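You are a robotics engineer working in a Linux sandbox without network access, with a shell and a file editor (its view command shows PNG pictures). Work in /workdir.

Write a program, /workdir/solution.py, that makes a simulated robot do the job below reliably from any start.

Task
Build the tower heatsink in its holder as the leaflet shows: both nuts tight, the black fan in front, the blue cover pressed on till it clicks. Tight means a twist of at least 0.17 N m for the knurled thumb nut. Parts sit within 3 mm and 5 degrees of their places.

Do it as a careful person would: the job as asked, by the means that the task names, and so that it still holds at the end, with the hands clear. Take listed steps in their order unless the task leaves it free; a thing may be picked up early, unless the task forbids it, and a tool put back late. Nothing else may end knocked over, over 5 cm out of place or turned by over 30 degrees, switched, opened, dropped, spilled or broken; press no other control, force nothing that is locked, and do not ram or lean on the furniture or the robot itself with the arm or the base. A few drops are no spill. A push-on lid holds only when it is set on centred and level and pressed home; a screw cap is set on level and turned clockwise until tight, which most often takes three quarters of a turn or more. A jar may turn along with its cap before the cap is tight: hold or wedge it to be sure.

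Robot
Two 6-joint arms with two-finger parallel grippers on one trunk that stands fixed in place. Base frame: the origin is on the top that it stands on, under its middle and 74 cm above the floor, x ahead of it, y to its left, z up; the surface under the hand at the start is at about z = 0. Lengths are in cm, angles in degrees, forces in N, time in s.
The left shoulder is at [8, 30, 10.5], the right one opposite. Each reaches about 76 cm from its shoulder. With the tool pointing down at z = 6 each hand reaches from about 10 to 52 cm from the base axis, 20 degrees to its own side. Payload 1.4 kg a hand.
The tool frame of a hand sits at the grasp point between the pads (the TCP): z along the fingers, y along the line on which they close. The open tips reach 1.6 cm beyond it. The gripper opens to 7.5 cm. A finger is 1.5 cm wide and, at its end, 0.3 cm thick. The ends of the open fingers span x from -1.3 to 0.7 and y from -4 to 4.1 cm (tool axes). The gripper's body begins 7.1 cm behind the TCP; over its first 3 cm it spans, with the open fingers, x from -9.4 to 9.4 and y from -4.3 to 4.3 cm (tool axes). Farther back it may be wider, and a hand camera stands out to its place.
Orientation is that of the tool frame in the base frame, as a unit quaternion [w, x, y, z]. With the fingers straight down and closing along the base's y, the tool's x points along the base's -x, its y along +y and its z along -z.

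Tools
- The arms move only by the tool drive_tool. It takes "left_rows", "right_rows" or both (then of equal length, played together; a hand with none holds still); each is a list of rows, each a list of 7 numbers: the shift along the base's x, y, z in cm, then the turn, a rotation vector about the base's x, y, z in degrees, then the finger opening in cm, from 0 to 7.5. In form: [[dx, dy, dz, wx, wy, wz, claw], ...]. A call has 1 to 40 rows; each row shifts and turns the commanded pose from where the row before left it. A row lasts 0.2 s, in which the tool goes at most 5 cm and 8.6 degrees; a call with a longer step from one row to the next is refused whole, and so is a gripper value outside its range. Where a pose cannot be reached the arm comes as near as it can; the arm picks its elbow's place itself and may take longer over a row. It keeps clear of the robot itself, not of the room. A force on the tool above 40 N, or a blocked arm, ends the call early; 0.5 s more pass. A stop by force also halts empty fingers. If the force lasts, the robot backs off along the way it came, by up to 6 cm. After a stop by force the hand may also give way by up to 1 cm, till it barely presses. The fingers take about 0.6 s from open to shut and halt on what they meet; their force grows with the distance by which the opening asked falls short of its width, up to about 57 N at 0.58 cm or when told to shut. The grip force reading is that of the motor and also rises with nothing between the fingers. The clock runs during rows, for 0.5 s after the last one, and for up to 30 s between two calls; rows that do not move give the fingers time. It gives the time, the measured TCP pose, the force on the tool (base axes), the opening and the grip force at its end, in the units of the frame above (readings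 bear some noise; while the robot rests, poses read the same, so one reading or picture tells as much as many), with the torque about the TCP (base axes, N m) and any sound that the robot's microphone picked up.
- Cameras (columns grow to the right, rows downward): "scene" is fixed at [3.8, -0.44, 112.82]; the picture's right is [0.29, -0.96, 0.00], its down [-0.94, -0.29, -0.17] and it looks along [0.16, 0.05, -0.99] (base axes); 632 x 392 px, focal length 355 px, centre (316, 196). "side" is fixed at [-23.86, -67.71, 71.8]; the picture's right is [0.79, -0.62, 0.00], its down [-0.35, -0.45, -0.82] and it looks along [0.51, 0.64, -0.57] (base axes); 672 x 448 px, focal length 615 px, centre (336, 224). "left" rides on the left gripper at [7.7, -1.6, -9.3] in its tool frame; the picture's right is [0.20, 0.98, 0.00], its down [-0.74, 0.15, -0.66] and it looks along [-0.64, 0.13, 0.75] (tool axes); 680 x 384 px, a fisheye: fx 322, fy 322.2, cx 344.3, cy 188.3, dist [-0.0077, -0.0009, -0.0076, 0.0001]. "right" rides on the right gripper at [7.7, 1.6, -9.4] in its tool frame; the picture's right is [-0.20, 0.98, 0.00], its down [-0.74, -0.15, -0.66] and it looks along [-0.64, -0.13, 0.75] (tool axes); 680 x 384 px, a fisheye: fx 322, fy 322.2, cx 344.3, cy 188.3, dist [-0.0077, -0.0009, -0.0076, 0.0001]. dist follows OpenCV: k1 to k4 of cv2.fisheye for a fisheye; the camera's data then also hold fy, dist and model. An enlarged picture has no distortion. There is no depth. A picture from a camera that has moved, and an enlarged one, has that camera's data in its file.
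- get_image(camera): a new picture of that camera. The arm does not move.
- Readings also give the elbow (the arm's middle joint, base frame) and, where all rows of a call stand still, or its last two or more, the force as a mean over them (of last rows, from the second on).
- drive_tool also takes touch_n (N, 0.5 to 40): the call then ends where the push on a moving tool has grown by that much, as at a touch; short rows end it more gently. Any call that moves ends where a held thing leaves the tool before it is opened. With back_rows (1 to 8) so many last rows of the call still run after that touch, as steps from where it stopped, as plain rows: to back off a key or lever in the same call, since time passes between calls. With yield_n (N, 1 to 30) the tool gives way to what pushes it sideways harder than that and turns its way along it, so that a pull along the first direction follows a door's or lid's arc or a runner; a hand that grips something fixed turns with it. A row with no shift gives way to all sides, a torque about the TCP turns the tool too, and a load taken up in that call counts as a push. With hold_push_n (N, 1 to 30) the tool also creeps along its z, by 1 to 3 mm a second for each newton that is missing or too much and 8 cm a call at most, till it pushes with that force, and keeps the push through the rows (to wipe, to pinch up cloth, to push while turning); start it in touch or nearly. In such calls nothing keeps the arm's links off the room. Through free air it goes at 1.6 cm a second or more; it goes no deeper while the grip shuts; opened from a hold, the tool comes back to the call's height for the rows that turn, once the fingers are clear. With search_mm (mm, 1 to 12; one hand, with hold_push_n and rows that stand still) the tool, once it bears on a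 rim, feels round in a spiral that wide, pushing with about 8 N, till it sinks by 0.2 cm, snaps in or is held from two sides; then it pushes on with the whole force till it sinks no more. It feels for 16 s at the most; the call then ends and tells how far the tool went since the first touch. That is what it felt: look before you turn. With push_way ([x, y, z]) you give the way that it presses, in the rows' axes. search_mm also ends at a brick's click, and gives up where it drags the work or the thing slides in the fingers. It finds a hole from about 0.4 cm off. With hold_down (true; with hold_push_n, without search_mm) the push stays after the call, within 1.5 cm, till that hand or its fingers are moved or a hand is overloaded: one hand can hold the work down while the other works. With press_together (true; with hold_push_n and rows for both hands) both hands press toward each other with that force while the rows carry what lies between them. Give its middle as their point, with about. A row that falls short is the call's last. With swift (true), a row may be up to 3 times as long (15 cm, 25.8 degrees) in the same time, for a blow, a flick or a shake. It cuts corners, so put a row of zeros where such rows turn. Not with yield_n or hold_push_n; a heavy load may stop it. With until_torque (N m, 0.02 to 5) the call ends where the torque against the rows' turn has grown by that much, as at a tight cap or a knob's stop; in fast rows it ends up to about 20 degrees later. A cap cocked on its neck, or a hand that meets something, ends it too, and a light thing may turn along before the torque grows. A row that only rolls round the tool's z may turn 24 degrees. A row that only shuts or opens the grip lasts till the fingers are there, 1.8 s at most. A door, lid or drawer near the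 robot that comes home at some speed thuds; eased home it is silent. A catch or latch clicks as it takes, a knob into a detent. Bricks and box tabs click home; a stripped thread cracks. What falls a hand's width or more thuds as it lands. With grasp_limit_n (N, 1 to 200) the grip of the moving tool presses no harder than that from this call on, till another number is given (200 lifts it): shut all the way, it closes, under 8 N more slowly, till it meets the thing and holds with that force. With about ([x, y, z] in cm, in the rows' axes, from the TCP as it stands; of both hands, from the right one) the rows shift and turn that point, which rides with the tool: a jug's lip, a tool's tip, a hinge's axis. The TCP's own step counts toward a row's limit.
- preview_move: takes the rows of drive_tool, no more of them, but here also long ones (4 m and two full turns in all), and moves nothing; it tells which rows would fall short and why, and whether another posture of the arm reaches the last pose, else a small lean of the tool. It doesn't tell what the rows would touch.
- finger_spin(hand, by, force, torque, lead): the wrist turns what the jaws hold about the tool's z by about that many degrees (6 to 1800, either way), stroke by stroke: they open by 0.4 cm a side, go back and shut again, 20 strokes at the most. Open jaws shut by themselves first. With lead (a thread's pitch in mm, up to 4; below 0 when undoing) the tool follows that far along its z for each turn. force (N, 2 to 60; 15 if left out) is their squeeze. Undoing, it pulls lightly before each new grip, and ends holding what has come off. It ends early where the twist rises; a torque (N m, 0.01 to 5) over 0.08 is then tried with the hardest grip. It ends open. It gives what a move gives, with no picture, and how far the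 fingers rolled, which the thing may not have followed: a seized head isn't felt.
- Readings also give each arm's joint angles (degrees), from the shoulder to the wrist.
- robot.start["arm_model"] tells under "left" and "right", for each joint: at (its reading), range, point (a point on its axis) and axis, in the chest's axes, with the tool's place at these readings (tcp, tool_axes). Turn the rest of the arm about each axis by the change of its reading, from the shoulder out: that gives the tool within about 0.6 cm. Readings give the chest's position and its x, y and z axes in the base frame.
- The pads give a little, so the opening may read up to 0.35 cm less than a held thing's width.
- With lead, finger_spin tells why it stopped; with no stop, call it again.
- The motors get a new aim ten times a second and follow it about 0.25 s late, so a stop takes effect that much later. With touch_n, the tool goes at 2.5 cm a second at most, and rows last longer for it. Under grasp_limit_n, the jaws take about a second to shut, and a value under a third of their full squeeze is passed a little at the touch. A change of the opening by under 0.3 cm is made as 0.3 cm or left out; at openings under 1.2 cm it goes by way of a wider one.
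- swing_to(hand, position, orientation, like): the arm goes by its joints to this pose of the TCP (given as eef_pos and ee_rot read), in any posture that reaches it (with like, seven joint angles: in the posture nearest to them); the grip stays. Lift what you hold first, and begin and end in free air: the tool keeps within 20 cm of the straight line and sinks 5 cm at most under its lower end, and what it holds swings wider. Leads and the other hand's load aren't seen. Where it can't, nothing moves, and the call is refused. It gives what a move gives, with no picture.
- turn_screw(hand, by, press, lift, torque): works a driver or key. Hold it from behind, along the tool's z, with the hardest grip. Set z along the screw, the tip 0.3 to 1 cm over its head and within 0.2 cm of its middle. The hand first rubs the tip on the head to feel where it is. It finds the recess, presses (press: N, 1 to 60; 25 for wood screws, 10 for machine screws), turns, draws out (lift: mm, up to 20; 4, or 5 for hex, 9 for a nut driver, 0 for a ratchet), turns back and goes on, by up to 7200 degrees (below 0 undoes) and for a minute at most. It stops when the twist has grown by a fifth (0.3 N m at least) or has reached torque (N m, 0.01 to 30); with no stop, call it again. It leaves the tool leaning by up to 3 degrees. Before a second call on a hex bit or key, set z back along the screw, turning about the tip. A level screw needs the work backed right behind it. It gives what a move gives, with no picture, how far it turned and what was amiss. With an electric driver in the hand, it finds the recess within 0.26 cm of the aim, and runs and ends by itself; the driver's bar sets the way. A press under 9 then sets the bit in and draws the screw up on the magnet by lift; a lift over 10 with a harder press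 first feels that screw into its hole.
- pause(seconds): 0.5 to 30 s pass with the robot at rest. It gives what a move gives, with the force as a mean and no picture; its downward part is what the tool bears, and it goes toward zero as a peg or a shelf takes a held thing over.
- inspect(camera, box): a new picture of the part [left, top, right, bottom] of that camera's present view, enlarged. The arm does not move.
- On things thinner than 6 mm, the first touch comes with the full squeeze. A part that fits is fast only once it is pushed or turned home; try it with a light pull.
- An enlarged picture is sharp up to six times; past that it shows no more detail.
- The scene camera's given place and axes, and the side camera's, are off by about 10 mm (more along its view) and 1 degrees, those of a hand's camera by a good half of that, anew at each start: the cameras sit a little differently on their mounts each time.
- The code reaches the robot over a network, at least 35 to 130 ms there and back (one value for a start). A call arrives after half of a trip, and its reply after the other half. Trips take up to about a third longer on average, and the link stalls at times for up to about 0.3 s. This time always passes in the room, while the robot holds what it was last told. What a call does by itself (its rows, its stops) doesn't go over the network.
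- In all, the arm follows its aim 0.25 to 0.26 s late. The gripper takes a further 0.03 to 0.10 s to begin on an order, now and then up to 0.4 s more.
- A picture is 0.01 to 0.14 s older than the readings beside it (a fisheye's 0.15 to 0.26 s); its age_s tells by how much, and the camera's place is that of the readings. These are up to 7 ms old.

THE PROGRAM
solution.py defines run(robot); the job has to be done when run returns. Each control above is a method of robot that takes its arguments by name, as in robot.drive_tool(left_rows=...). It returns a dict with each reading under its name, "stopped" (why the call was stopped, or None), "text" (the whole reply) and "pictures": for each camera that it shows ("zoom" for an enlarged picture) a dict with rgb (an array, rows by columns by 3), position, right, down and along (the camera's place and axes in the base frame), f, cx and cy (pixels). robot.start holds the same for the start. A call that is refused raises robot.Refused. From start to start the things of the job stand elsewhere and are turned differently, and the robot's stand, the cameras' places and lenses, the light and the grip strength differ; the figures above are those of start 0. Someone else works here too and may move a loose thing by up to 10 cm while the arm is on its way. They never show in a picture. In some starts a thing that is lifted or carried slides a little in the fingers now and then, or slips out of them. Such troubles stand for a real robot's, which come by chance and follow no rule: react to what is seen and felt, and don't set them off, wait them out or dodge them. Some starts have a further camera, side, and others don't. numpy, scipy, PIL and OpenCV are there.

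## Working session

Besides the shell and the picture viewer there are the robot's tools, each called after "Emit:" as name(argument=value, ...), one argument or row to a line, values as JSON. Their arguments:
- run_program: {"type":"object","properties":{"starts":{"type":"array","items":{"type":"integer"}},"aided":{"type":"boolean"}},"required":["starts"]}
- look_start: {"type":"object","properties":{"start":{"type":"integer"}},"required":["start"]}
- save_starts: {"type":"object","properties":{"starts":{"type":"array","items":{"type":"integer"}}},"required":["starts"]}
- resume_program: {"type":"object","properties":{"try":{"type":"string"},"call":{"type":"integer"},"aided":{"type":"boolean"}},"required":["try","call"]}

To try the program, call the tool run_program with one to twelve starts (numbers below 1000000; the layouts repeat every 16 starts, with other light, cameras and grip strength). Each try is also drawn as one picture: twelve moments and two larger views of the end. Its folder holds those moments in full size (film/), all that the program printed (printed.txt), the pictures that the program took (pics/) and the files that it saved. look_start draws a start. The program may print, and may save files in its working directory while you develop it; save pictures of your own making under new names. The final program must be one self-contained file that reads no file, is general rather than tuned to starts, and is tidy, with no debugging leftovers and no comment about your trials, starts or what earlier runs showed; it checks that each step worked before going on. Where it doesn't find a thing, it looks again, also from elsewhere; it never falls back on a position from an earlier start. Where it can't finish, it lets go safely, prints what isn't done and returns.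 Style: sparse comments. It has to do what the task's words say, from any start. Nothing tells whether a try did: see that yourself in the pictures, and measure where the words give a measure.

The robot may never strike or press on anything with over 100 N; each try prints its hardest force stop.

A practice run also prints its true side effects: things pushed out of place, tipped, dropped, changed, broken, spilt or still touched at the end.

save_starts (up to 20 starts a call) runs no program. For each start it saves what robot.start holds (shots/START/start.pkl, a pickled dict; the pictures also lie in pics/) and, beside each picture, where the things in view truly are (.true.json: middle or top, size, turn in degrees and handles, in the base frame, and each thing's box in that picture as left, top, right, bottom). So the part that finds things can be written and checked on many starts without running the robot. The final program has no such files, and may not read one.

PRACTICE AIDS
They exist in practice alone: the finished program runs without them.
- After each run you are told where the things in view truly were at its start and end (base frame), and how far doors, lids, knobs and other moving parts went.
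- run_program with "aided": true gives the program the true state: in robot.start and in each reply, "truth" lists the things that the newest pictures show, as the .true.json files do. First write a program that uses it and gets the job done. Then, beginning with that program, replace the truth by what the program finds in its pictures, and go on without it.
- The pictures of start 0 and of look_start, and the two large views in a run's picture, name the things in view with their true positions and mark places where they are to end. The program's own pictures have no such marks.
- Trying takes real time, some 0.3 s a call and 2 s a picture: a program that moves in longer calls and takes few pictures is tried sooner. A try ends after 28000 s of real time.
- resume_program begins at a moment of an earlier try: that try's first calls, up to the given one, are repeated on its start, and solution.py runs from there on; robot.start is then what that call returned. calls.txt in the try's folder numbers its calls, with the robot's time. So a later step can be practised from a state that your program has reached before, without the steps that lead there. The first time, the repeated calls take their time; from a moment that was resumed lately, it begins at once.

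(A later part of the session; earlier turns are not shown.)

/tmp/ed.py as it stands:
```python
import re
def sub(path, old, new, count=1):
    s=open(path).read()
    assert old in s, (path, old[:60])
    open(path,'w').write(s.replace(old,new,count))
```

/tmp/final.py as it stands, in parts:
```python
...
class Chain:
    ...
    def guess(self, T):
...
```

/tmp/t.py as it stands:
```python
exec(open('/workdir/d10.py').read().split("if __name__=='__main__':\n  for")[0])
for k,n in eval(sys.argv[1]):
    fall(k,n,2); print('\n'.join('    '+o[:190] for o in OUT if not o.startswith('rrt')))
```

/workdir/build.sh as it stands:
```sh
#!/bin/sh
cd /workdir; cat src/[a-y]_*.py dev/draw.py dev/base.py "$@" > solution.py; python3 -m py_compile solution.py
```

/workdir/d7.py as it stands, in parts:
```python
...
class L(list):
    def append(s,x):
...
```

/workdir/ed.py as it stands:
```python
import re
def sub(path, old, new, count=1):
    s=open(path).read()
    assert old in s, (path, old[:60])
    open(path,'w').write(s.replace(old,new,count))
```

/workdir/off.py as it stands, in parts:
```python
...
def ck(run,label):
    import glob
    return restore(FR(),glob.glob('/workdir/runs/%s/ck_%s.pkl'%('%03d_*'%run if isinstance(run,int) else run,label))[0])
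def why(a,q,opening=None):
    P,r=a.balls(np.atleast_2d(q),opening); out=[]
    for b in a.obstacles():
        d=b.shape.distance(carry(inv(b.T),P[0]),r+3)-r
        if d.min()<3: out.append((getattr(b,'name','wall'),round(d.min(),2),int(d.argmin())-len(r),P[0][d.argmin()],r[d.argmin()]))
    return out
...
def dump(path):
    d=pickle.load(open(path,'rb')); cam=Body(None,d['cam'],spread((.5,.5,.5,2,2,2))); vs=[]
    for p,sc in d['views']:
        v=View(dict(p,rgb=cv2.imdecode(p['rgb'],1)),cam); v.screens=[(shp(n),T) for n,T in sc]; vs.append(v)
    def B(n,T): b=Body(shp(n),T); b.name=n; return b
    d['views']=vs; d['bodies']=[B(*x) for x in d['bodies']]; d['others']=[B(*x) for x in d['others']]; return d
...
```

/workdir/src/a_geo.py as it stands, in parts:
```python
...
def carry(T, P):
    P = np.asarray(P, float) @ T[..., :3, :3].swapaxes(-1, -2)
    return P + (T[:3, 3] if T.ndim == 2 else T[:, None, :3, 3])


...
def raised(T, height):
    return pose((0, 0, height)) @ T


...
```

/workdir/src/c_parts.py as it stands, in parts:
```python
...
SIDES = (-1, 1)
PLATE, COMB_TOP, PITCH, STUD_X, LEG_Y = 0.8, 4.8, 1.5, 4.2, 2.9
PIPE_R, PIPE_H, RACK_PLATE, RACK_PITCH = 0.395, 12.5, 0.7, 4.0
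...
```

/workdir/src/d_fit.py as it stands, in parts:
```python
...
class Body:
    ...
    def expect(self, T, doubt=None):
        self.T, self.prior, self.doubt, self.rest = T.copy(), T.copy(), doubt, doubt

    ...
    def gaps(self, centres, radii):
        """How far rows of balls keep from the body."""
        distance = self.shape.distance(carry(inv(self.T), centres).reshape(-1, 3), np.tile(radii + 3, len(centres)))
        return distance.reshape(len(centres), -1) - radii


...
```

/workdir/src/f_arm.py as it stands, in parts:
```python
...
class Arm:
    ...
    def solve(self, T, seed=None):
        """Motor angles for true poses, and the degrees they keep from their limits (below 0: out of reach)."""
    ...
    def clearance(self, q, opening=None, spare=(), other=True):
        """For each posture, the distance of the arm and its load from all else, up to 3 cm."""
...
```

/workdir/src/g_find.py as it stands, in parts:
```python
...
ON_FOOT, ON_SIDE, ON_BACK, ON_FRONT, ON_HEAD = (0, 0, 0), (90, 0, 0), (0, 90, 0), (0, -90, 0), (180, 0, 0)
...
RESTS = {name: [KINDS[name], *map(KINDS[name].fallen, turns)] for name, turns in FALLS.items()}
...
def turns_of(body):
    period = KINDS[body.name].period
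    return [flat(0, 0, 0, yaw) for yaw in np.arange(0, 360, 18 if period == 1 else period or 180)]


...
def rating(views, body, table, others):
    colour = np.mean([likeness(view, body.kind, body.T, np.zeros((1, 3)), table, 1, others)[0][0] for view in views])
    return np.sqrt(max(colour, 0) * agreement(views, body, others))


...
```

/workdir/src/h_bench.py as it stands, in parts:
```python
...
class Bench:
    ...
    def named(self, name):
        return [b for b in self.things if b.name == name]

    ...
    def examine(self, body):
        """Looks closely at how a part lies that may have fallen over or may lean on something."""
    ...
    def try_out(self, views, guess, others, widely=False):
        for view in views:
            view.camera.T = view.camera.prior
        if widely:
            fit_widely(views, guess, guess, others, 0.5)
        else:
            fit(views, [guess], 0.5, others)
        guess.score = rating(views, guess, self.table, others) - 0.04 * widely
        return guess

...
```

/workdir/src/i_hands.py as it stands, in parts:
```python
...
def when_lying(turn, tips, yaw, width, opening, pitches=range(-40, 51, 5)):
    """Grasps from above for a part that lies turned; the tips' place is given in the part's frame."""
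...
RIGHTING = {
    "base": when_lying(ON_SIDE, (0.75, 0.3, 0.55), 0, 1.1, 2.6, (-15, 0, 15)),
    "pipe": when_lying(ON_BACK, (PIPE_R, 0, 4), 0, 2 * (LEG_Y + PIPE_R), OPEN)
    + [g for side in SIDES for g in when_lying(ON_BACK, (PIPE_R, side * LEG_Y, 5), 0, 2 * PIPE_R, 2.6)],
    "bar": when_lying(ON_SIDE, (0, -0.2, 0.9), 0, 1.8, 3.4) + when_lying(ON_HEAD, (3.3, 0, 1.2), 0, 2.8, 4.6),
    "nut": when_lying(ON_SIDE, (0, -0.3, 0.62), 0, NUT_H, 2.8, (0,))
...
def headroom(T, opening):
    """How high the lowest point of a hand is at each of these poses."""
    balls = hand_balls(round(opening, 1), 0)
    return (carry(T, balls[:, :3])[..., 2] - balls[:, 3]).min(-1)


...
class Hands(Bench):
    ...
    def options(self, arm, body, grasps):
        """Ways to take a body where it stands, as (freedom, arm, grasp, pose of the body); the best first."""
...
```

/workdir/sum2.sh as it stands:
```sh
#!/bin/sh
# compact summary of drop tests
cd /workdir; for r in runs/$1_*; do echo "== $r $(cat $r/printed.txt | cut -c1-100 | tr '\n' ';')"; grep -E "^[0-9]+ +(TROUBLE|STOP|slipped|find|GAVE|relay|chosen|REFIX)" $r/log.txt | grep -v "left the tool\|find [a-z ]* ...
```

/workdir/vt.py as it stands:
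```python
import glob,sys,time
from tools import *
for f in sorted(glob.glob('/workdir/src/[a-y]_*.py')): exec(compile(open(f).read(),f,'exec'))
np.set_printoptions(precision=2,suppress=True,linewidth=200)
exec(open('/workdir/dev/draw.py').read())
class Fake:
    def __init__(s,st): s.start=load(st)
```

Emit:
run_program(
  starts=[1,4,7,11],
  aided=true,
)

```text
start 1: the program ran to its end; ended at 683 s after 402 calls; force stops 0; side effects: none; picture: runs/069_start1/film.png
truly, at the start (base frame, cm): copper base block middle [63.6, 23.6, 1.6], turned 107.0 degrees; looped heat pipe middle [40.6, 18.5, 7.0], turned -90.0 degrees; looped heat pipe middle [44.4, 18.5, 7.0], turned -90.0 degrees; looped heat pipe middle [48.4, 18.5, 7.0], turned -90.0 degrees; clamp bar middle [18.1, 24.9, 0.9], turned -64.0 degrees; fin pack middle [21.7, -39.8, 1.0], turned 157.0 degrees; fin pack middle [18.3, -12.4, 1.0], turned -103.0 degrees; fin pack middle [36.0, -27.8, 1.0], turned 15.0 degrees; fin pack middle [35.6, -38.9, 1.0], turned -93.0 degrees; slide-on fan middle [46.7, -20.6, 4.2], turned 85.0 degrees; slide-on fan middle [52.4, -40.2, 4.2], turned 27.0 degrees; knurled thumb nut middle [24.2, 5.3, 0.7], turned -26.0 degrees; knurled thumb nut middle [22.8, -1.6, 0.7], turned -96.0 degrees; top cover middle [45.5, 6.0, 0.7], turned -72.0 degrees; carton middle [48.0, 43.5, 4.5], turned 0.0 degrees; tower heatsink leaflet middle [60.6, -9.4, 13.3], turned -91.0 degrees
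truly, at the end (base frame, cm): copper base block middle [37.0, -10.5, 2.4], turned 90.0 degrees; looped heat pipe middle [38.6, -10.5, 7.6], turned -90.0 degrees; looped heat pipe middle [37.1, -10.5, 7.6], turned 90.0 degrees; looped heat pipe middle [45.3, 8.4, 1.1], turned -81.0 degrees; clamp bar middle [18.1, 24.9, 0.9], turned -64.0 degrees; fin pack middle [21.7, -39.8, 1.0], turned 157.0 degrees; fin pack middle [18.3, -12.4, 1.0], turned -103.0 degrees; fin pack middle [36.0, -27.8, 1.0], turned 15.0 degrees; fin pack middle [35.6, -38.9, 1.0], turned -93.0 degrees; slide-on fan middle [46.7, -20.6, 4.2], turned 85.0 degrees; slide-on fan middle [52.4, -40.2, 4.2], turned 27.0 degrees; knurled thumb nut middle [24.2, 5.3, 0.7], turned -26.0 degrees; knurled thumb nut middle [22.8, -1.6, 0.7], turned -96.0 degrees; top cover middle [45.6, 6.1, 0.7], turned -73.0 degrees; carton middle [48.0, -59.5, 4.5], turned 0.0 degrees
FAILED the pipes the pipe can't be taken

start 4: the program ran to its end; ended at 540 s after 276 calls; force stops 0; side effects: none; picture: runs/069_start4/film.png
truly, at the start (base frame, cm): copper base block middle [10.8, -5.9, 1.6], turned 22.0 degrees; looped heat pipe middle [40.6, 18.5, 7.0], turned -90.0 degrees; looped heat pipe middle [44.4, 18.5, 7.0], turned -90.0 degrees; looped heat pipe middle [48.4, 18.5, 7.0], turned -90.0 degrees; clamp bar middle [30.4, 15.5, 0.9], turned 66.0 degrees; fin pack middle [21.8, -10.2, 1.0], turned 40.0 degrees; fin pack middle [25.6, -24.5, 1.0], turned -152.0 degrees; fin pack middle [41.7, -44.2, 1.0], turned 30.0 degrees; fin pack middle [60.5, -41.9, 1.0], turned 159.0 degrees; slide-on fan middle [44.2, -26.0, 4.2], turned -62.0 degrees; slide-on fan middle [35.3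, -26.9, 4.2], turned -95.0 degrees; knurled thumb nut middle [30.8, 1.3, 0.7], turned -63.0 degrees; knurled thumb nut middle [25.0, 3.2, 0.7], turned 169.0 degrees; top cover middle [43.5, 6.6, 0.7], turned -63.0 degrees; carton middle [48.0, 43.5, 4.5], turned 0.0 degrees; carton middle [48.0, -59.5, 4.5], turned 0.0 degrees
truly, at the end (base frame, cm): copper base block middle [37.0, -10.5, 2.4], turned 90.0 degrees; looped heat pipe middle [43.2, -9.7, 1.5], turned -41.0 degrees; looped heat pipe middle [44.4, 18.5, 7.0], turned -90.0 degrees; looped heat pipe middle [48.4, 18.5, 7.0], turned -90.0 degrees; clamp bar middle [30.4, 15.5, 0.9], turned 66.0 degrees; fin pack middle [21.8, -10.2, 1.0], turned 40.0 degrees; fin pack middle [25.6, -24.5, 1.0], turned -152.0 degrees; fin pack middle [41.7, -44.2, 1.0], turned 30.0 degrees; fin pack middle [60.5, -41.9, 1.0], turned 159.0 degrees; slide-on fan middle [44.2, -26.0, 4.2], turned -62.0 degrees; slide-on fan middle [35.3, -26.9, 4.2], turned -95.0 degrees; knurled thumb nut middle [30.8, 1.3, 0.7], turned -63.0 degrees; knurled thumb nut middle [25.0, 3.2, 0.7], turned 169.0 degrees; top cover middle [43.5, 6.6, 0.7], turned -63.0 degrees; carton middle [48.0, -59.5, 4.5], turned 0.0 degrees
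FAILED the pipes the pipe is nowhere to be seen

start 7: the program ran to its end; ended at 752 s after 367 calls; force stops 0; side effects: none; picture: runs/069_start7/film.png
truly, at the start (base frame, cm): copper base block middle [15.3, -6.5, 1.6], turned 46.0 degrees; looped heat pipe middle [40.6, 18.5, 7.0], turned -90.0 degrees; looped heat pipe middle [44.4, 18.5, 7.0], turned -90.0 degrees; looped heat pipe middle [48.4, 18.5, 7.0], turned -90.0 degrees; clamp bar middle [31.9, 27.8, 0.9], turned 112.0 degrees; fin pack middle [58.9, -37.7, 1.0], turned 169.0 degrees; fin pack middle [32.6, -41.4, 1.0], turned -38.0 degrees; fin pack middle [22.1, -23.6, 1.0], turned 21.0 degrees; fin pack middle [17.2, -35.1, 1.0], turned 82.0 degrees; slide-on fan middle [43.8, -24.1, 4.2], turned -97.0 degrees; slide-on fan middle [43.1, -40.8, 4.2], turned -111.0 degrees; knurled thumb nut middle [25.9, -0.1, 0.7], turned -176.0 degrees; knurled thumb nut middle [34.1, 7.7, 0.7], turned 137.0 degrees; top cover middle [46.0, 6.2, 0.7], turned -80.0 degrees; carton middle [48.0, 43.5, 4.5], turned 0.0 degrees; carton middle [48.0, -59.5, 4.5], turned 0.0 degrees
truly, at the end (base frame, cm): copper base block middle [37.0, -10.5, 2.4], turned 90.0 degrees; looped heat pipe middle [38.5, -10.5, 7.6], turned -90.0 degrees; looped heat pipe middle [37.1, -10.5, 7.6], turned -90.0 degrees; looped heat pipe middle [35.5, -10.5, 7.6], turned -90.0 degrees; clamp bar middle [31.9, 27.8, 0.9], turned 112.0 degrees; fin pack middle [58.9, -37.7, 1.0], turned 169.0 degrees; fin pack middle [32.6, -41.4, 1.0], turned -38.0 degrees; fin pack middle [22.1, -23.6, 1.0], turned 21.0 degrees; fin pack middle [17.2, -35.1, 1.0], turned 82.0 degrees; slide-on fan middle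 [43.8, -24.1, 4.2], turned -97.0 degrees; slide-on fan middle [43.1, -40.8, 4.2], turned -111.0 degrees; knurled thumb nut middle [25.9, -0.1, 0.7], turned -176.0 degrees; knurled thumb nut middle [34.1, 7.7, 0.7], turned 137.0 degrees; top cover middle [46.0, 6.2, 0.7], turned -80.0 degrees; tower heatsink leaflet middle [63.0, -5.7, 13.3], turned -90.0 degrees; carton middle [48.0, -59.5, 4.5], turned 0.0 degrees

start 11: the program ran to its end; ended at 1195 s after 650 calls; force stops 4, the hardest at 47 N; side effects: none; picture: runs/069_start11/film.png
truly, at the start (base frame, cm): copper base block middle [26.8, 19.5, 1.6], turned -121.0 degrees; looped heat pipe middle [40.6, 18.5, 7.0], turned -90.0 degrees; looped heat pipe middle [44.4, 18.5, 7.0], turned -90.0 degrees; looped heat pipe middle [48.4, 18.5, 7.0], turned -90.0 degrees; clamp bar middle [58.4, 25.6, 0.9], turned 130.0 degrees; fin pack middle [16.9, -27.7, 1.0], turned 17.0 degrees; fin pack middle [20.5, -6.6, 1.0], turned 42.0 degrees; fin pack middle [29.0, -24.7, 1.0], turned 92.0 degrees; fin pack middle [30.6, -39.0, 1.0], turned -97.0 degrees; slide-on fan middle [43.7, -24.0, 4.2], turned -88.0 degrees; slide-on fan middle [51.8, -36.5, 4.2], turned 3.0 degrees; knurled thumb nut middle [17.6, 1.2, 0.7], turned -97.0 degrees; knurled thumb nut middle [29.6, 3.2, 0.7], turned 108.0 degrees; top cover middle [42.1, 4.1, 0.7], turned -116.0 degrees; carton middle [48.0, 43.5, 4.5], turned 0.0 degrees; tower heatsink leaflet middle [61.2, -6.0, 13.3], turned -92.0 degrees
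truly, at the end (base frame, cm): copper base block middle [37.0, -10.5, 2.4], turned 90.0 degrees; looped heat pipe middle [37.1, -10.5, 7.6], turned -90.0 degrees; looped heat pipe middle [35.0, -10.4, 8.2], turned -90.0 degrees; looped heat pipe middle [41.1, 16.4, 2.8], turned -77.0 degrees; clamp bar middle [58.4, 25.6, 0.9], turned 130.0 degrees; fin pack middle [16.9, -27.7, 1.0], turned 17.0 degrees; fin pack middle [20.5, -6.6, 1.0], turned 42.0 degrees; fin pack middle [29.0, -24.7, 1.0], turned 92.0 degrees; fin pack middle [30.6, -39.0, 1.0], turned -97.0 degrees; slide-on fan middle [43.7, -24.0, 4.2], turned -88.0 degrees; slide-on fan middle [51.8, -36.5, 4.2], turned 3.0 degrees; knurled thumb nut middle [17.6, 1.2, 0.7], turned -97.0 degrees; knurled thumb nut middle [29.6, 3.2, 0.7], turned 108.0 degrees; top cover middle [42.1, 4.1, 0.7], turned -116.0 degrees; carton middle [48.0, -59.5, 4.5], turned 0.0 degrees
FAILED the pipes the pipe is nowhere to be seen
```

```bash
cd /workdir && ./sum2.sh 069 | cut -c1-900
```

```text
== runs/069_start1 FAILED the pipes the pipe can't be taken;
r left .73 0
 131 DROP pipe;132 SLIP pipe;34 -9 9;f0.73 32 .58;=0:.64;r left .35 0;=0:.64
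 221 DROP pipe;222 SLIP pipe;41 7 8;f0.77 39 7;=0:.66;245 NOHAND pipe False;f0.76 39 7 ;=0:.65;266 NOHAND pipe False;f0.77 39 7;=0:.66;287 NOHAND pipe False;f0.77 39 7;=0:.66;308 NOHAND pipe False;f0.77 39 7;=0:.65;329 NOHAND pipe False;f0.78 39 7;=0:.65;350 NOHAND pipe False;f0.0 30 -70 ;=0:.3;f0.0 43 -70 ;f0.0 29 -8;=0:.42;402 NOHAND pipe False;402 GAVE UP the pipes the pipe can't be taken;
== runs/069_start11 FAILED the pipes the pipe is nowhere to be seen;

 87 DROP pipe;88 SLIP pipe;40 .62 9;f0.66 39 2;=0:.55;r right .11 0;=0:.6
 202 DROP pipe
 203 DROP: still held;213 STOP left hand: the force on the tool passed its limit a;225 STOP left hand: the force on the tool passed its limit a;273 REFIX .39 .50 .22 .09 -.16;279 REFIX .09 .50 -.45 -.09 -.12;371 STOP left hand: the force on the tool passed its limit a;373 STOP left hand: the force on the tool passed its limit a;385 REFIX .33 .41 -.13 -.03 .08
 411 DROP pipe;412 SLIP pipe;46 13 7;f0.0 45 15;=0:.56;435 NOHAND pipe False;f0.0 45 15;=0:.57;456 NOHAND pipe False;f0.0 45 15;=0:.56;r right .03 0;f0.58 48 18;=0:.63;503 NOHAND pipe False;f0.0 45 15;=0:.53;524 NOHAND pipe False;f0.0 45 15;=0:.53;545 NOHAND pipe False;f0.0 45 15;=0:.58;r right .01 0;f0.52 48 17;=0:.63;599 NOHAND pipe False;f0.0 37 -70 ;650 GAVE UP the pipes the pipe is nowhere to be seen;
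== runs/069_start4 FAILED the pipes the pipe is nowhere to be seen;

 97 DROP pipe;98 SLIP pipe;39 -6 8;f0.65 47 -4 ;=0:.63;121 NOHAND pipe False;f0.64 47 -4;=0:.63;f0.65 47 -4 ;=0:.64;148 NOHAND pipe False;f0.65 47 -4 ;=0:.63;169 NOHAND pipe False;f0.65 47 -4 ;=0:.62;190 NOHAND pipe False;f0.64 47 -4;=0:.64;203 NOHAND pipe False;f0.65 47 -4;=0:.56;224 NOHAND pipe False;f0.0 30 -70 ;=1:.27;f0.0 30 -70 ;=1:.41;f0.0 59 -70 ;276 GAVE UP the pipes the pipe is nowhere to be seen;
== runs/069_start7 
18 REFIX .55 .62 .23 -.33 -.25
 88 DROP pipe;89 SLIP pipe;38 -4 8;f0.78 40 -2 ;=0:.65;r right .21 0;=0:.72
 173 DROP pipe
 174 DROP: still held;176 SLIP pipe;43 15 6;f0.0 29 -70 ;f0.0 42 18;=0:.23;f0.0 27 -9;f0.70 46 18;=1:.69;f0.70 46 18;=1:.71;f0.70 46 18;=1:.69
 304 DROP pipe;305 SLIP pipe;29 -4 10;f0.70 29 -1;=0:.62;r left .04 0;334 SLIP pipe;24 -9 2;
```

```bash
cd /workdir && python3 - <<'E'
import cv2,glob,numpy as np
ims=[]
for r,n in (('069_start1',245),('069_start4',121),('069_start11',435)):
    f=[x for x in sorted(glob.glob('runs/%s/dbg/*examine.jpg'%r)) if int(x.split('/')[-1][:4])<=n][-1]
    im=cv2.imread(f); print(f,im.shape); h=im.shape[0]; ims.append(cv2.resize(im[:,1360:],(900,450),interpolation=cv2.INTER_AREA)); ims[-1]=np.hstack([cv2.resize(im[:384,:680],(500,282))[:282].copy().__array__(),]) if 0 else ims[-1]
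cv2.imwrite('v/a.png',cv2.resize(np.vstack(ims),None,fx=.8,fy=.8,interpolation=cv2.INTER_AREA))
E
grep -h "chosen" runs/069_start{1,4,11}/log.txt | sed 's/np.float64//' | cut -c1-150 | sed -n '3p;12p;22,24p'
```

```text
runs/069_start1/dbg/0245_examine.jpg (680, 2720, 3)
runs/069_start4/dbg/0121_examine.jpg (680, 2720, 3)
runs/069_start11/dbg/0435_examine.jpg (680, 2720, 3)
245 chosen 0 [-17.45  88.08  -4.71] [(0.66)] TRUE [ 8.3 18.9  1.1] yaw -81.0 tilt 90 | mine [ 8.42 18.84  1.05] 84.5 89.8
134 chosen 0 [-43.32  82.24  43.32] [(0.63)] TRUE [6.2 0.8 1.5] yaw -41.0 tilt 82 | mine [ 5.95 -0.31  0.36] -34.6 90.0
435 chosen 0 [ 59.09 -71.42 -43.42] [(0.56)] TRUE [ 4.1 26.9  2.8] yaw -77.0 tilt 90 | mine [ 6.52 23.58  1.33] 34.5 89.7
456 chosen 0 [ 59.98 -71.42 -43.41] [(0.57)] TRUE [ 4.1 26.9  2.8] yaw -77.0 tilt 90 | mine [ 6.61 23.67  1.39] 34.3 90.3
477 chosen 0 [ 59.24 -71.32 -43.59] [(0.56)] TRUE [ 4.1 26.9  2.8] yaw -77.0 tilt 90 | mine [ 5.98 23.49  1.29] 34.3 89.7
```

View /workdir/v/a.png

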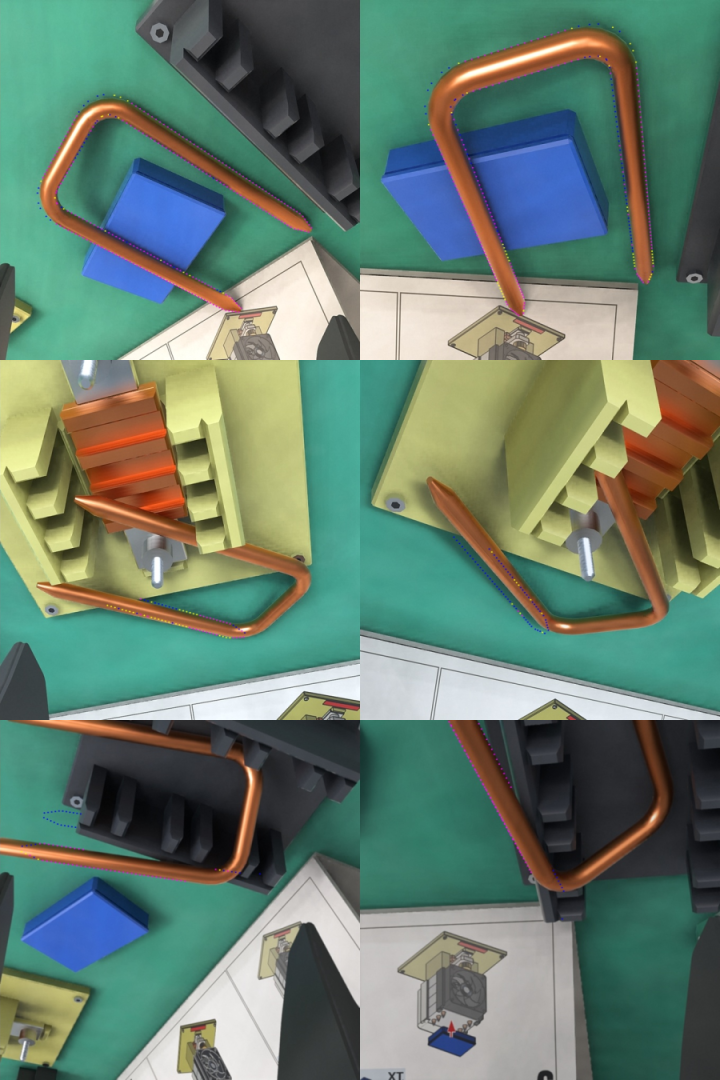

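```bash
cd /workdir && sed -n 1,142p src/b_shape.py
```

```text
# ---------------------------------------------------------------- shapes

class Shape:
    """A union of convex solids, with the lines that it shows to a camera."""

    def __init__(self, spacing=0.2):
        self.spacing, self.creases = spacing, 0.7
        self.solids, self.lines, self.rods, self.corners = [], [], [], []

    def count(self, length):
        return max(2, int(length / self.spacing + 0.37))

    def line(self, a, b, n1=Z, n2=None, weight=1.0):
        """An edge between faces with the normals n1 and n2, or a line drawn on the face n1."""
        a, b = np.array(a, float), np.array(b, float)
        n = self.count(norm(b - a))
        P = a + np.outer((np.arange(n) + 0.5) / n, b - a)
        self.add(P, unit(b - a), n1, n1 if n2 is None else n2, weight)

    def add(self, P, tangent, n1, n2, weight):
        parts = [np.broadcast_to(v, P.shape) for v in (P, tangent, n1, n2)]
        self.lines.append(np.column_stack(parts + [np.full(len(P), weight)]))

    def outline(self, corners, normal=Z, weight=1.0):
        for a, b in zip(corners, np.roll(corners, 1, 0)):
            self.line(a, b, normal, weight=weight)

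    def circle(self, centre, r, normal=Z, rim=False, weight=1.0):
        a, b = across(normal)
        n = max(12, self.count(2 * np.pi * r))
        t = np.arange(n) * 2 * np.pi / n
        out = np.outer(np.cos(t), a) + np.outer(np.sin(t), b)
        self.add(np.array(centre) + r * out, np.cross(normal, out), normal, out if rim else normal, weight)

    def solid(self, planes, weight=1.0):
        planes = np.array(planes, float)
        planes /= norm(planes[:, :3])[:, None]
        self.solids.append(planes)
        A, d = planes[:, :3], planes[:, 3]
        trios = np.array(list(itertools.combinations(range(len(A)), 3)))
        trios = trios[abs(np.linalg.det(A[trios])) > 1e-3]
        corners = np.linalg.solve(A[trios], d[trios][..., None])[..., 0]
        self.corners.append(corners[(corners @ A.T < d + 1e-6).all(1)])
        for i, j in itertools.combinations(range(len(A)) if weight else (), 2):
            t = np.cross(A[i], A[j])
            if norm(t) < 0.1:
                continue
            p = np.linalg.solve([A[i], A[j], t], [d[i], d[j], 0])
            t = unit(t)
            rate, room = A @ t, d - A @ p
            if (room[abs(rate) < 1e-6] < -1e-6).any():
                continue
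            lo = (room[rate < -1e-6] / rate[rate < -1e-6]).max()
            hi = (room[rate > 1e-6] / rate[rate > 1e-6]).min()
            if hi - lo > 0.33:
                self.line(p + lo * t, p + hi * t, A[i], A[j], weight)

    def box(self, x, y, z, top=(0, 0), corner=0.0, weight=1.0):
        """top: bevels of the upper edges that face x and y; corner: bevel of the upright edges."""
        spans = [sorted(v) for v in (x, y, z)]
        faces = [[np.r_[-axis, -lo], np.r_[axis, hi]] for axis, (lo, hi) in zip((X, Y, Z), spans)]
        planes = [f for pair in faces for f in pair]
        for side, cut in zip(faces, top):
            planes += [f + faces[2][1] - [0, 0, 0, cut] for f in side if cut]
        planes += [f + g - [0, 0, 0, corner] for f in faces[0] for g in faces[1] if corner]
        self.solid(planes, weight)

    def rod(self, a, b, ra, rb=None, ends=(False, False), weight=1.0):
        a, b, rb = np.array(a, float), np.array(b, float), ra if rb is None else rb
        axis, length = unit(b - a), norm(b - a)
        u, v = across(axis)
        planes = [np.r_[-axis, -axis @ a], np.r_[axis, axis @ b]]
        for t in np.arange(8) * np.pi / 4:
            n = u * np.cos(t) + v * np.sin(t) + axis * 0.92 * (ra - rb) / length
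            planes.append(np.r_[n, n @ a + 0.92 * ra])
        self.solid(planes, 0)
        if weight:
            n = self.count(length)
            t = (np.arange(n) + 0.5) / n
            slope = np.full(n, (ra - rb) / length)
            self.rods.append(np.c_[a + np.outer(t, b - a), np.tile(axis, (n, 1)), ra + t * (rb - ra), slope,
                                   np.full(n, weight)])
        for shown, centre, r, normal in zip(ends, (a, b), (ra, rb), (-axis, axis)):
            if shown:
                self.circle(centre, r, normal, rim=True, weight=weight)

    def done(self):
        self.lines = np.vstack(self.lines + [np.zeros((0, 13))])
        self.rods = np.vstack(self.rods + [np.zeros((0, 9))])
        self.planes = np.vstack(self.solids)
        self.starts = np.cumsum([0] + [len(s) for s in self.solids[:-1]])
        self.corners = np.vstack(self.corners)
        self.low, self.high = self.corners.min(0), self.corners.max(0)
        self.frame = np.array(list(itertools.product(*zip(self.low, self.high))))
        skin = np.vstack([self.corners, self.lines[:, :3], self.rods[:, :3]])
        self.skin = skin[np.unique(np.floor(skin / 0.9), axis=0, return_index=True)[1]]
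        return self

    def edges(self, eye):
        """Points, tangents and weights of all lines; those turned away from the eye weigh nothing."""
        L = self.lines
        ray = unit(eye - L[:, :3])
        f1, f2 = (ray * L[:, 6:9]).sum(1), (ray * L[:, 9:12]).sum(1)
        bend = (L[:, 6:9] * L[:, 9:12]).sum(1)
        front = np.minimum(f1, f2)
        crease = self.creases * ((bend < 0.5) & (front > 0))
        weight = np.where(f1 * f2 < 0, 1.0, np.where(bend > 0.99, front > 0.15, crease))
        points, tangents, weights = [L[:, :3]], [L[:, 3:6]], [weight * L[:, 12]]
        centre, axis, r, slope, w = self.rods[:, :3], self.rods[:, 3:6], *self.rods[:, 6:].T
        ray = eye - centre
        height = (ray * axis).sum(1)
        ray = ray - height[:, None] * axis
        cos = (r - slope * height) / (norm(ray) + 1e-9)
        for side in (1, -1):
            sin = side * np.sqrt(np.clip(1 - cos ** 2, 0, 1))
            out = cos[:, None] * unit(ray) + sin[:, None] * np.cross(axis, unit(ray))
            points.append(centre + r[:, None] * out)
            tangents.append(unit(axis - slope[:, None] * out))
            weights.append(w * (abs(cos) < 0.95))
        return np.vstack(points), np.vstack(tangents), np.concatenate(weights)

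    def hides(self, eye, P, grow=-0.012):
        A, d = self.planes[:, :3], self.planes[:, 3] + grow
        room = (d - A @ eye).astype(np.float32)
        rate = ((P - eye) @ A.T).astype(np.float32)
        rate[abs(rate) < 1e-9] = 1e-9
        t = room / rate
        enter = np.maximum.reduceat(np.where(rate < 0, t, 0), self.starts, 1)
        leave = np.minimum.reduceat(np.where(rate > 0, np.minimum(t, 1), 1), self.starts, 1)
        return (np.maximum(enter, 0) < leave).any(1)

    def distance(self, P, within):
        """A lower bound of each point's distance from the shape; it is tight only within the given distances."""
        out = norm(np.maximum(np.maximum(self.low - P, P - self.high), 0))
        near = out < within
        if near.any():
            over = P[near] @ self.planes[:, :3].T - self.planes[:, 3]
            over = np.maximum.reduceat(over, self.starts, 1).min(1)
            out[near] = np.where(over < 0, over, np.maximum(over, out[near]))
        return out
```

```bash
cd /workdir && cat src/d_fit.py
```

```text
# ---------------------------------------------------------------- fitting shapes to pictures

ON_TABLE = spread((3, 3, 0, 0, 0, 20))


class Body:
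    """A shape or a camera at a pose; doubt is that pose's covariance, or None where it is taken as known."""

    def __init__(self, shape, T, doubt=None):
        self.shape, self.score = shape, 0.0
        self.expect(T, doubt)

    def expect(self, T, doubt=None):
        self.T, self.prior, self.doubt, self.rest = T.copy(), T.copy(), doubt, doubt

    def corners(self):
        return carry(self.T, self.shape.frame)

    def middle(self):
        return self.corners().mean(0)

    def floor(self):
        return carry(self.T, self.shape.corners)[:, 2].min()

    def round_middle(self, doubt):
        """The pose's covariance for a doubt that holds at the body's middle."""
        A = lever(self.T[:3, 3] - self.middle())
        return A @ doubt @ A.T

    def gaps(self, centres, radii):
        """How far rows of balls keep from the body."""
        distance = self.shape.distance(carry(inv(self.T), centres).reshape(-1, 3), np.tile(radii + 3, len(centres)))
        return distance.reshape(len(centres), -1) - radii


class View:
    def __init__(self, picture, camera=None):
        self.picture = picture  # dev
        self.rgb = picture["rgb"]
        self.size = np.array(self.rgb.shape[1::-1])
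        self.told = np.eye(4)
        axes = np.array([picture["right"], picture["down"], picture["along"]]).T
        self.told[:3, :3] = Rotation.from_matrix(axes).as_matrix()
        self.told[:3, 3] = picture["position"]
        self.camera = camera or Body(None, self.told)
        self.f = np.array([picture["f"], picture.get("fy", picture["f"])])
        self.centre = np.array([picture["cx"], picture["cy"]])
        self.dist = picture["dist"] if picture.get("model") == "fisheye" else None
        self.screens = []
        self.tensors, self.paints = {}, {}

    def lens(self, Q):
        if self.dist is None:
            return Q[..., :2] / np.maximum(Q[..., 2:], 1e-3) * self.f + self.centre
        r = norm(Q[..., :2]) + 1e-9
        angle = np.arctan2(r, Q[..., 2])
        bent = angle * np.polyval([*self.dist[::-1], 1], np.minimum(angle, 1.25) ** 2)
        return Q[..., :2] * (bent / r)[..., None] * self.f + self.centre

    def project(self, P):
        return self.lens(carry(inv(self.camera.T), P))

    def pixels(self, point):
        """Pixels per cm at a point."""
        return self.f[0] / norm(point - self.camera.T[:3, 3])

    def covers(self, bodies):
        """Shapes and poses of the bodies and of all else that stands in the way of this view."""
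        return [(b.shape, b.T) for b in bodies] + [(shape, self.camera.T @ T) for shape, T in self.screens]

    def inside(self, u, margin=3):
        ok = ((u > margin) & (u < self.size - margin)).all(-1)
        return ok if self.dist is None else ok & (norm(u - self.centre) < 1.03 * self.f[0])

    def sample(self, image, u):
        grid = np.clip(u - 0.5, -9, 9999).astype(np.float32).reshape(len(u), -1, 2)
        out = cv2.remap(image, grid, None, cv2.INTER_LINEAR, borderMode=cv2.BORDER_CONSTANT)
        return out.reshape(u.shape[:-1] + image.shape[2:])

    def tensor(self, blur):
        if blur not in self.tensors:
            image = cv2.GaussianBlur(self.rgb.astype(np.float32), (0, 0), blur)
            gx, gy = (cv2.Scharr(image, -1, *order, scale=np.hypot(blur, 0.8) / 13) for order in ((1, 0), (0, 1)))
            self.tensors[blur] = np.dstack([(gx * gx).sum(2), (gx * gy).sum(2), (gy * gy).sum(2)])
        return self.tensors[blur]

    def contrast(self, u, normal, blur):
        """Height of the colour step across the given normals."""
        J = self.sample(self.tensor(blur), u)
        nx, ny = normal[..., 0], normal[..., 1]
        along = J[..., 0] * nx * nx + 2 * J[..., 1] * nx * ny + J[..., 2] * ny * ny
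        return np.sqrt(np.maximum(along - 3 * (J[..., 0] + J[..., 2] - along), 0))


class Trace:
    """The lines of a body that one view shows."""

    def __init__(self, view, body, others=()):
        self.view, self.body = view, body
        eye = view.camera.T[:3, 3]
        P, tangent, weight = body.shape.edges(carry(inv(body.T), eye))
        world = carry(body.T, P)
        keep = np.flatnonzero((weight > 0) & view.inside(view.project(world)))
        screens = [(b.shape, b.T, -0.012) for b in {body, *others}]
        screens += [(shape, view.camera.T @ T, 0.08) for shape, T in view.screens]
        for shape, T, grow in screens:
            if len(keep):
                keep = keep[~shape.hides(carry(inv(T), eye), carry(inv(T), world[keep]), grow)]
        self.index, self.P, self.tangent, self.weight = keep, P[keep], tangent[keep], weight[keep]
        self.place()

    def place(self):
        self.world = carry(self.body.T, self.P)
        self.u = self.view.project(self.world)
        step = self.view.project(carry(self.body.T, self.P + 0.01 * self.tangent)) - self.u
        self.normal = unit(step[:, ::-1] * [1, -1])

    def search(self, reach):
        """Finds the picture's edges within reach pixels of each point."""
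        blur = 0.8 if reach < 7 else 1.5 if reach < 16 else 2.5
        offsets = np.linspace(-reach - 1, reach + 1, 2 * min(int(2 * reach) + 2, 24) + 1)
        c = self.view.contrast(self.u[:, None] + offsets[:, None] * self.normal[:, None], self.normal[:, None], blur)
        left, mid, right = c[:, :-2], c[:, 1:-1], c[:, 2:]
        peak = (mid > left) & (mid >= right) & (mid > 6)
        shift = 0.5 * (left - right) / np.minimum(left - 2 * mid + right, -1e-6)
        self.found = offsets[1:-1] + np.clip(shift, -1, 1) * (offsets[1] - offsets[0])
        self.strength = peak * mid ** 2 / (mid ** 2 + 20 ** 2)
        self.step = peak * mid
        self.u0, self.normal0 = self.u, self.normal

    def match(self, width):
        """Each point's signed distance from its best edge, and how much it counts."""
        miss = self.found - ((self.u - self.u0) * self.normal0).sum(1)[:, None]
        near = 1 / (1 + (miss / width) ** 2) ** 2
        best = np.arange(len(miss)), (near * self.strength * np.sqrt(self.step)).argmax(1)
        return miss[best], (near * self.strength)[best]

    def slopes(self):
        """Pixels across each line per cm that its point moves."""
        moved = self.view.project(self.world[:, None] + 0.01 * np.eye(3)) - self.u[:, None]
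        return (moved * self.normal0[:, None]).sum(2) / 0.01


def fit(views, bodies, reach=0.4, others=()):
    """Moves doubtful bodies and cameras till the lines lie on the pictures' edges; rest is the doubt that is left."""
    movers = [b for b in dict.fromkeys([*bodies, *(v.camera for v in views)]) if b.doubt is not None]
    slots, n = {b: slice(6 * k, 6 * k + 6) for k, b in enumerate(movers)}, 6 * len(movers)
    stiff = np.zeros((n, n))
    for b in movers:
        stiff[slots[b], slots[b]] = np.linalg.inv(b.doubt)
    for shrink in (1, 0.6, 0.35, 0.2, 0.1, 0):
        traces = [Trace(v, b, [*bodies, *others]) for v in views for b in bodies if v.camera in slots or b in slots]
        traces = [t for t in traces if len(t.P) >= 8]
        for t in traces:
            t.reach = max(reach * shrink * t.view.pixels(t.world.mean(0)), 2.5)
            t.search(t.reach)
        for share in (0.8, 0.6, 0.45, 0.4):
            H, g = stiff.copy(), stiff @ np.concatenate([gap(b.prior, b.T) for b in movers])
            for t in traces:
                miss, weight = t.match(t.reach * share)
                slopes, J = t.slopes(), np.zeros((len(miss), n))
                for b, sign in ((t.body, 1), (t.view.camera, -1)):
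                    if b in slots:
                        J[:, slots[b]] = sign * np.c_[slopes, np.radians(np.cross(t.world - b.T[:3, 3], slopes))]
                weight = weight * t.weight / t.reach ** 2
                H += (J.T * weight) @ J
                g += J.T @ (weight * miss)
            step = np.linalg.solve(H, g)
            for b in movers:
                b.T = nudge(b.T, step[slots[b]])
            for t in traces:
                t.place()
    rest = np.linalg.inv(H)
    for b in movers:
        b.rest = rest[slots[b], slots[b]]


def agreement(views, body, others=()):
    """The share of a body's visible lines that lie on edges."""
    traces = [t for t in (Trace(v, body, others) for v in views) if len(t.P) >= 8]
    for t in traces:
        t.search(3)
    return sum(t.weight @ t.match(1.5)[1] for t in traces) / (sum(t.weight.sum() for t in traces) + 5)


def fit_widely(views, body, mover, others=(), reach=0.3):
    """Like fit, for one body or camera that may lie too far off its prior; returns the agreement."""
    tries = np.random.default_rng(0).multivariate_normal(np.zeros(6), mover.doubt, 2000)
    poses, scores = nudge(mover.prior, tries), 0.0
    mover.T = mover.prior.copy()
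    for t in (Trace(v, body, others) for v in views):
        if len(t.P) >= 8:
            some = slice(None, None, len(t.P) // 100 + 1)
            moved = carry(poses, t.P[some]) if mover is body else carry(mover.T @ inv(poses), t.world[some])
            blur = int(np.clip(0.1 * t.view.pixels(t.world.mean(0)), 2, 5))
            c = t.view.contrast(t.view.project(moved), t.normal[some], blur)
            scores = scores + (c ** 2 / (c ** 2 + 20 ** 2)) @ t.weight[some]
    results = []
    for T in [mover.prior, *poses[np.argsort(-np.atleast_1d(scores))[:4]]]:
        mover.T = T.copy()
        fit(views, [body], reach, others)
        off = gap(mover.T, mover.prior)
        share = agreement(views, body, others)
        results.append((share - 0.002 * off @ np.linalg.solve(mover.doubt, off), share, mover.T, mover.rest))
    _, share, mover.T, mover.rest = max(results, key=lambda r: r[0])
    return share
```

```bash
cd /workdir && ./build.sh dev/t.py && ls runs/069_start1/*.pkl && cat > /tmp/p.py <<'E'
exec(open('/workdir/off.py').read())
j=ck('069_start1','step03')
d=dump('/workdir/runs/069_start1/dbg/0245_examine.pkl'); b=j.named('pipe')[0]; b.expect(d['bodies'][0].T); b.kind=RESTS['pipe'][0]; b.tried=[]
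print(b.T.round(2),carry(b.T,[(0,-LEG_Y,5),(0,LEG_Y,5)]))
for a in j.arms:
    print(a.side,[(round(o[0],2),o[2].pitch,o[2].width) for o in j.options(a,b,RIGHTING['pipe'])[:5]])
    for place in [b.T@t for t in turns_of(b)]:
        for g in RIGHTING['pipe']:
            T=place@g.T
            if T[2,2]>-.5 or g.pitch not in(-30,0,30): continue
            q,room=a.solve([T,place@g.before,raised(T,5)])
            if room.min()>0: print('  ',g.width,g.yaw,g.pitch,'head %.2f'%headroom(T[None],g.opening)[0],room.round(0),a.clearance(q,g.opening,[b,j.top,j.stand],other=False).round(1),[w[:2] for w in why(a,q[0],g.opening) if w[1]<.3 and w[0] not in('pipe','wall')])
E
python3 /tmp/p.py
```

```text
runs/069_start1/ck_held1.pkl
runs/069_start1/ck_held2.pkl
runs/069_start1/ck_held3.pkl
runs/069_start1/ck_held4.pkl
runs/069_start1/ck_step00.pkl
runs/069_start1/ck_step01.pkl
runs/069_start1/ck_step02.pkl
runs/069_start1/ck_step03.pkl
[[ 0.04 -0.14  0.99 39.56]
 [-0.24  0.96  0.14  7.71]
 [-0.97 -0.25  0.    1.02]
 [ 0.    0.    0.    1.  ]] [[44.91  5.64  1.75]
 [44.11 11.2   0.33]]
left []
   6.59 0 0 head -0.34 [29. 24. 18.] [-0.3  0.5  2.2] [('rack', np.float64(-0.33)), ('cover', np.float64(0.18))]
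   6.59 0 30 head -0.34 [64. 63. 57.] [0.2 1.1 2.4] [('rack', np.float64(0.17))]
   0.79 0 0 head 0.98 [24. 19. 12.] [-0.1  2.   3. ] [('cover', np.float64(-0.1))]
   0.79 0 30 head 0.98 [64. 61. 54.] [-0.1  1.7  3. ] [('cover', np.float64(-0.1))]
   0.79 0 0 head -0.45 [30. 25. 20.] [-0.3  0.   1.7] [('rack', np.float64(-0.32)), ('cover', np.float64(-0.15))]
   0.79 0 30 head -0.45 [61. 60. 60.] [-0.3  0.5  1.9] [('rack', np.float64(-0.28)), ('cover', np.float64(0.03))]
right []
   0.79 0 30 head 0.98 [25. 21.  9.] [-0.1  1.7  3. ] [('cover', np.float64(-0.1))]
```

```bash
cd /workdir && python3 - <<'E'
exec(open('/workdir/ed.py').read())
sub('src/i_hands.py','''    + [g for side in SIDES for g in when_lying(ON_BACK, (PIPE_R, side * LEG_Y, 5), 0, 2 * PIPE_R, 2.6)],
''','''    + [g for y, z, yaw in [(0, PIPE_R, 90), *itertools.product((-LEG_Y, LEG_Y), (5, 2.5, 8), [0])]
       for g in when_lying(ON_BACK, (PIPE_R, y, z), yaw, 2 * PIPE_R, 2.4, range(-40, 51, 10))],
''')
sub('src/h_bench.py','''        guess.score = rating(views, guess, self.table, others) - 0.04 * widely
''','''        skin = carry(guess.T, guess.shape.skin)[None]
        inside = sum((b.gaps(skin, np.zeros(skin.shape[1])) < -0.08).mean() for b in others)
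        guess.score = rating(views, guess, self.table, others) - 0.04 * widely - inside
''')
E
./build.sh dev/t.py; python3 /tmp/p.py | grep "left\|right"; OMP_NUM_THREADS=1 python3 ex.py 069_start4/0121 069_start11/0435 069_start11/0456 069_start1/0245 068_start3/0170 069_start4/0148| cut -c1-200
```

```text
left [(np.float64(0.85), -10, 0.79), (np.float64(0.8), 0, 0.79), (np.float64(0.76), 10, 0.79), (np.float64(0.44), 50, 0.79), (np.float64(0.33), 40, 0.79)]
right [(np.float64(0.33), 40, 0.79), (np.float64(0.22), 30, 0.79)]
069_start4/0121 20s score 0.55 moved [  8.4  11.   -0.4  15.2   1.  175.8]
   examine pipe 82:0.43 0:0.24 1:0.16 89:0.14 0:0.14 0:0.06 0:0.03 89:0.02
   fine 0.43 [0.55 0.58] 83.54
   examine pipe 72:0.50 74:0.46 75:0.43 83:0.43 57:0.42 74:0.42 64:0.41 67:0.37
   fine 0.43 [0.55 0.58] 83.54
   chosen 0 [  88.91   50.6  -106.12] [0.56] 
069_start11/0435 14s score 0.61 moved [ 0.2 -0.  -0.  -0.3 -0.3  0.2]
   examine pipe 89:0.38 89:0.31 89:0.25 72:0.25 89:0.24 88:0.19 89:0.16 23:0.15
   fine 0.38 [0.1  0.58] 90.00
   examine pipe 90:0.61 90:0.47 90:0.45 89:0.41 91:0.39 90:0.39 44:0.39 44:0.39
   fine 0.61 [0.37 0.75] 90.00
   chosen 0 [ 59.08 -71.68 -42.9 ] [0.56] 
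069_start11/0456 16s score 0.53 moved [-1.  -0.3 -0.1 -1.   0.1 -0.2]
   examine pipe 75:0.44 89:0.39 88:0.34 89:0.31 89:0.24 89:0.23 89:0.22 14:0.18
   fine 0.44 [0.28 0.62] 82.13
   examine pipe 90:0.53 91:0.49 89:0.46 90:0.46 82:0.44 88:0.43 89:0.39 90:0.39
   fine 0.53 [0.4  0.78] 90.00
   chosen 0 [ 59.04 -71.71 -42.94] [0.59] 
069_start1/0245 21s score 0.70 moved [  0.   -0.   -0.1 177.9  26.5   2.3]
   examine pipe 90:0.48 90:0.26 0:0.02 90:-0.01 0:-0.02 2:-0.04 0:-0.04 0:-0.06
   fine 0.48 [0.7  0.61] 90.85
   examine pipe 89:0.70 91:0.60 89:0.56 90:0.55 89:0.53 90:0.48 81:0.46 89:0.46
   fine 0.70 [0.68 0.61] 88.75
   chosen 0 [120.71  24.6  125.75] [0.65] 
068_start3/0170 19s score 0.47 moved [ 2.8 -0.2 -0.3 -1.   1.5 -9. ]
   examine pipe 0:0.18 99:0.04 1:0.02 90:-0.02 90:-0.04 89:-0.06 90:-0.06 89:-0.06
   examine pipe 89:0.47 86:0.35 90:0.32 76:0.29 89:0.29 89:0.28 90:0.27 74:0.25
   fine 0.47 [0.23 0.23] 90.00
   chosen 0 [ 82.96  47.62 -59.08] [0.23] 
069_start4/0148 17s score 0.58 moved [   8.1   11.    -0.1  132.5 -105.8  -14.1]
   examine pipe 0:0.24 1:0.21 92:0.19 0:0.06 90:-0.01 90:-0.02 11:-0.04 89:-0.04
   examine pipe 76:0.58 74:0.47 74:0.40 74:0.36 60:0.34 58:0.34 76:0.33 60:0.31
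   fine 0.58 [0.55 0.56] 79.57
   chosen 0 [ 38.98 -70.94  32.95] [0.56] 
```

```bash
cd /workdir && A=$(for r in 067_start5 067_start8 067_start10 067_start12 067_start14; do grep "chosen" runs/$r/log.txt | awk -v r=$r 'NR%3==1{printf "%s/%04d\n",r,$1}'; done); echo $A | wc -w; OMP_NUM_THREADS=1 timeout 560 python3 ex.py $A 2>&1 | grep "score\|Error" | cut -c1-120
```

```text
29
067_start5/0062 20s score 0.44 moved [  1.8  -1.1  -1.8 -40.6 -67.9  -0.7]
067_start5/0584 62s score 0.53 moved [ 0.  0. -0. -0.  0.  0.]
067_start5/0657 63s score 0.66 moved [ 0.  -0.  -0.  -0.   0.  -0.1]
067_start5/0731 30s score 0.75 moved [ 0.   0.  -0.  -0.  -0.  -0.1]
067_start5/0850 33s score 0.56 moved [ 0.  -0.  -0.2  0.7 -0.5 -0.5]
067_start8/0249 5s score 0.32 moved [0. 0. 0. 0. 0. 0.]
067_start8/0300 12s score 0.43 moved [-0.   0.   0.   0.  -0.   1.1]
067_start8/0363 3s score 0.22 moved [0. 0. 0. 0. 0. 0.]
067_start8/0427 4s score 0.61 moved [  -0.    -0.     1.5 -173.1   18.1   -9.6]
067_start8/0685 62s score 0.67 moved [-0.   0.  -0.  -0.1  0.2 -0. ]
067_start8/0778 26s score 0.65 moved [ 0.   0.   0.3  0.4 -0.1  0.1]
067_start8/0829 31s score 0.36 moved [ 1.2  0.1 -0.7  0.5  1.3  1. ]
067_start8/0887 72s score 0.67 moved [-0. -0. -0. -0. -0. -0.]
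067_start8/0907 80s score 0.65 moved [-0. -0.  0. -0. -0. -0.]
067_start8/1020 9s score 0.74 moved [-0.  -0.   0.1 -0.2  0.3  0. ]
067_start8/1181 85s score 0.53 moved [ 0.   0.   0.1 -0.  -0.  -0.1]
067_start8/1267 55s score 0.59 moved [-0.  -0.   0.2 -0.2  0.2 -0.1]
067_start10/0076 29s score 0.69 moved [-0.   0.   0.2  0.4 -0.1  0. ]
067_start10/0552 19s score 0.75 moved [   0.     0.     8.3  -90.5 -155.     0.2]
067_start10/0682 23s score 0.64 moved [-0.2 -0.2  0.1  0.3  0.4 -0.1]
067_start12/0477 68s score 0.57 moved [-0.   0.  -0.1 -1.   0.9  0.2]
067_start12/0545 51s score 0.56 moved [ 0.   0.  -0.   0.  -0.  -0.2]
067_start14/0081 33s score 0.69 moved [ 0.  0.  0. -0.  0. -0.]
067_start14/0256 7s score 0.74 moved [-0.   0.   0.2  0.5  1.3 -0.1]
067_start14/0581 23s score 0.71 moved [-0.3  0.1  0.2 -0.   0.4  0.1]
067_start14/0673 29s score 0.71 moved [-0.   0.  -0.   0.2  0.1  0. ]
067_start14/0788 26s score 0.70 moved [ 0.  -0.   0.1 -0.1 -0.   0.1]
067_start14/0924 70s score 0.61 moved [ 0.  0. -0. -0.  0. -0.]
067_start14/1031 69s score 0.48 moved [  -7.3    3.2    0.1   -0.    -0.1 -180. ]
```

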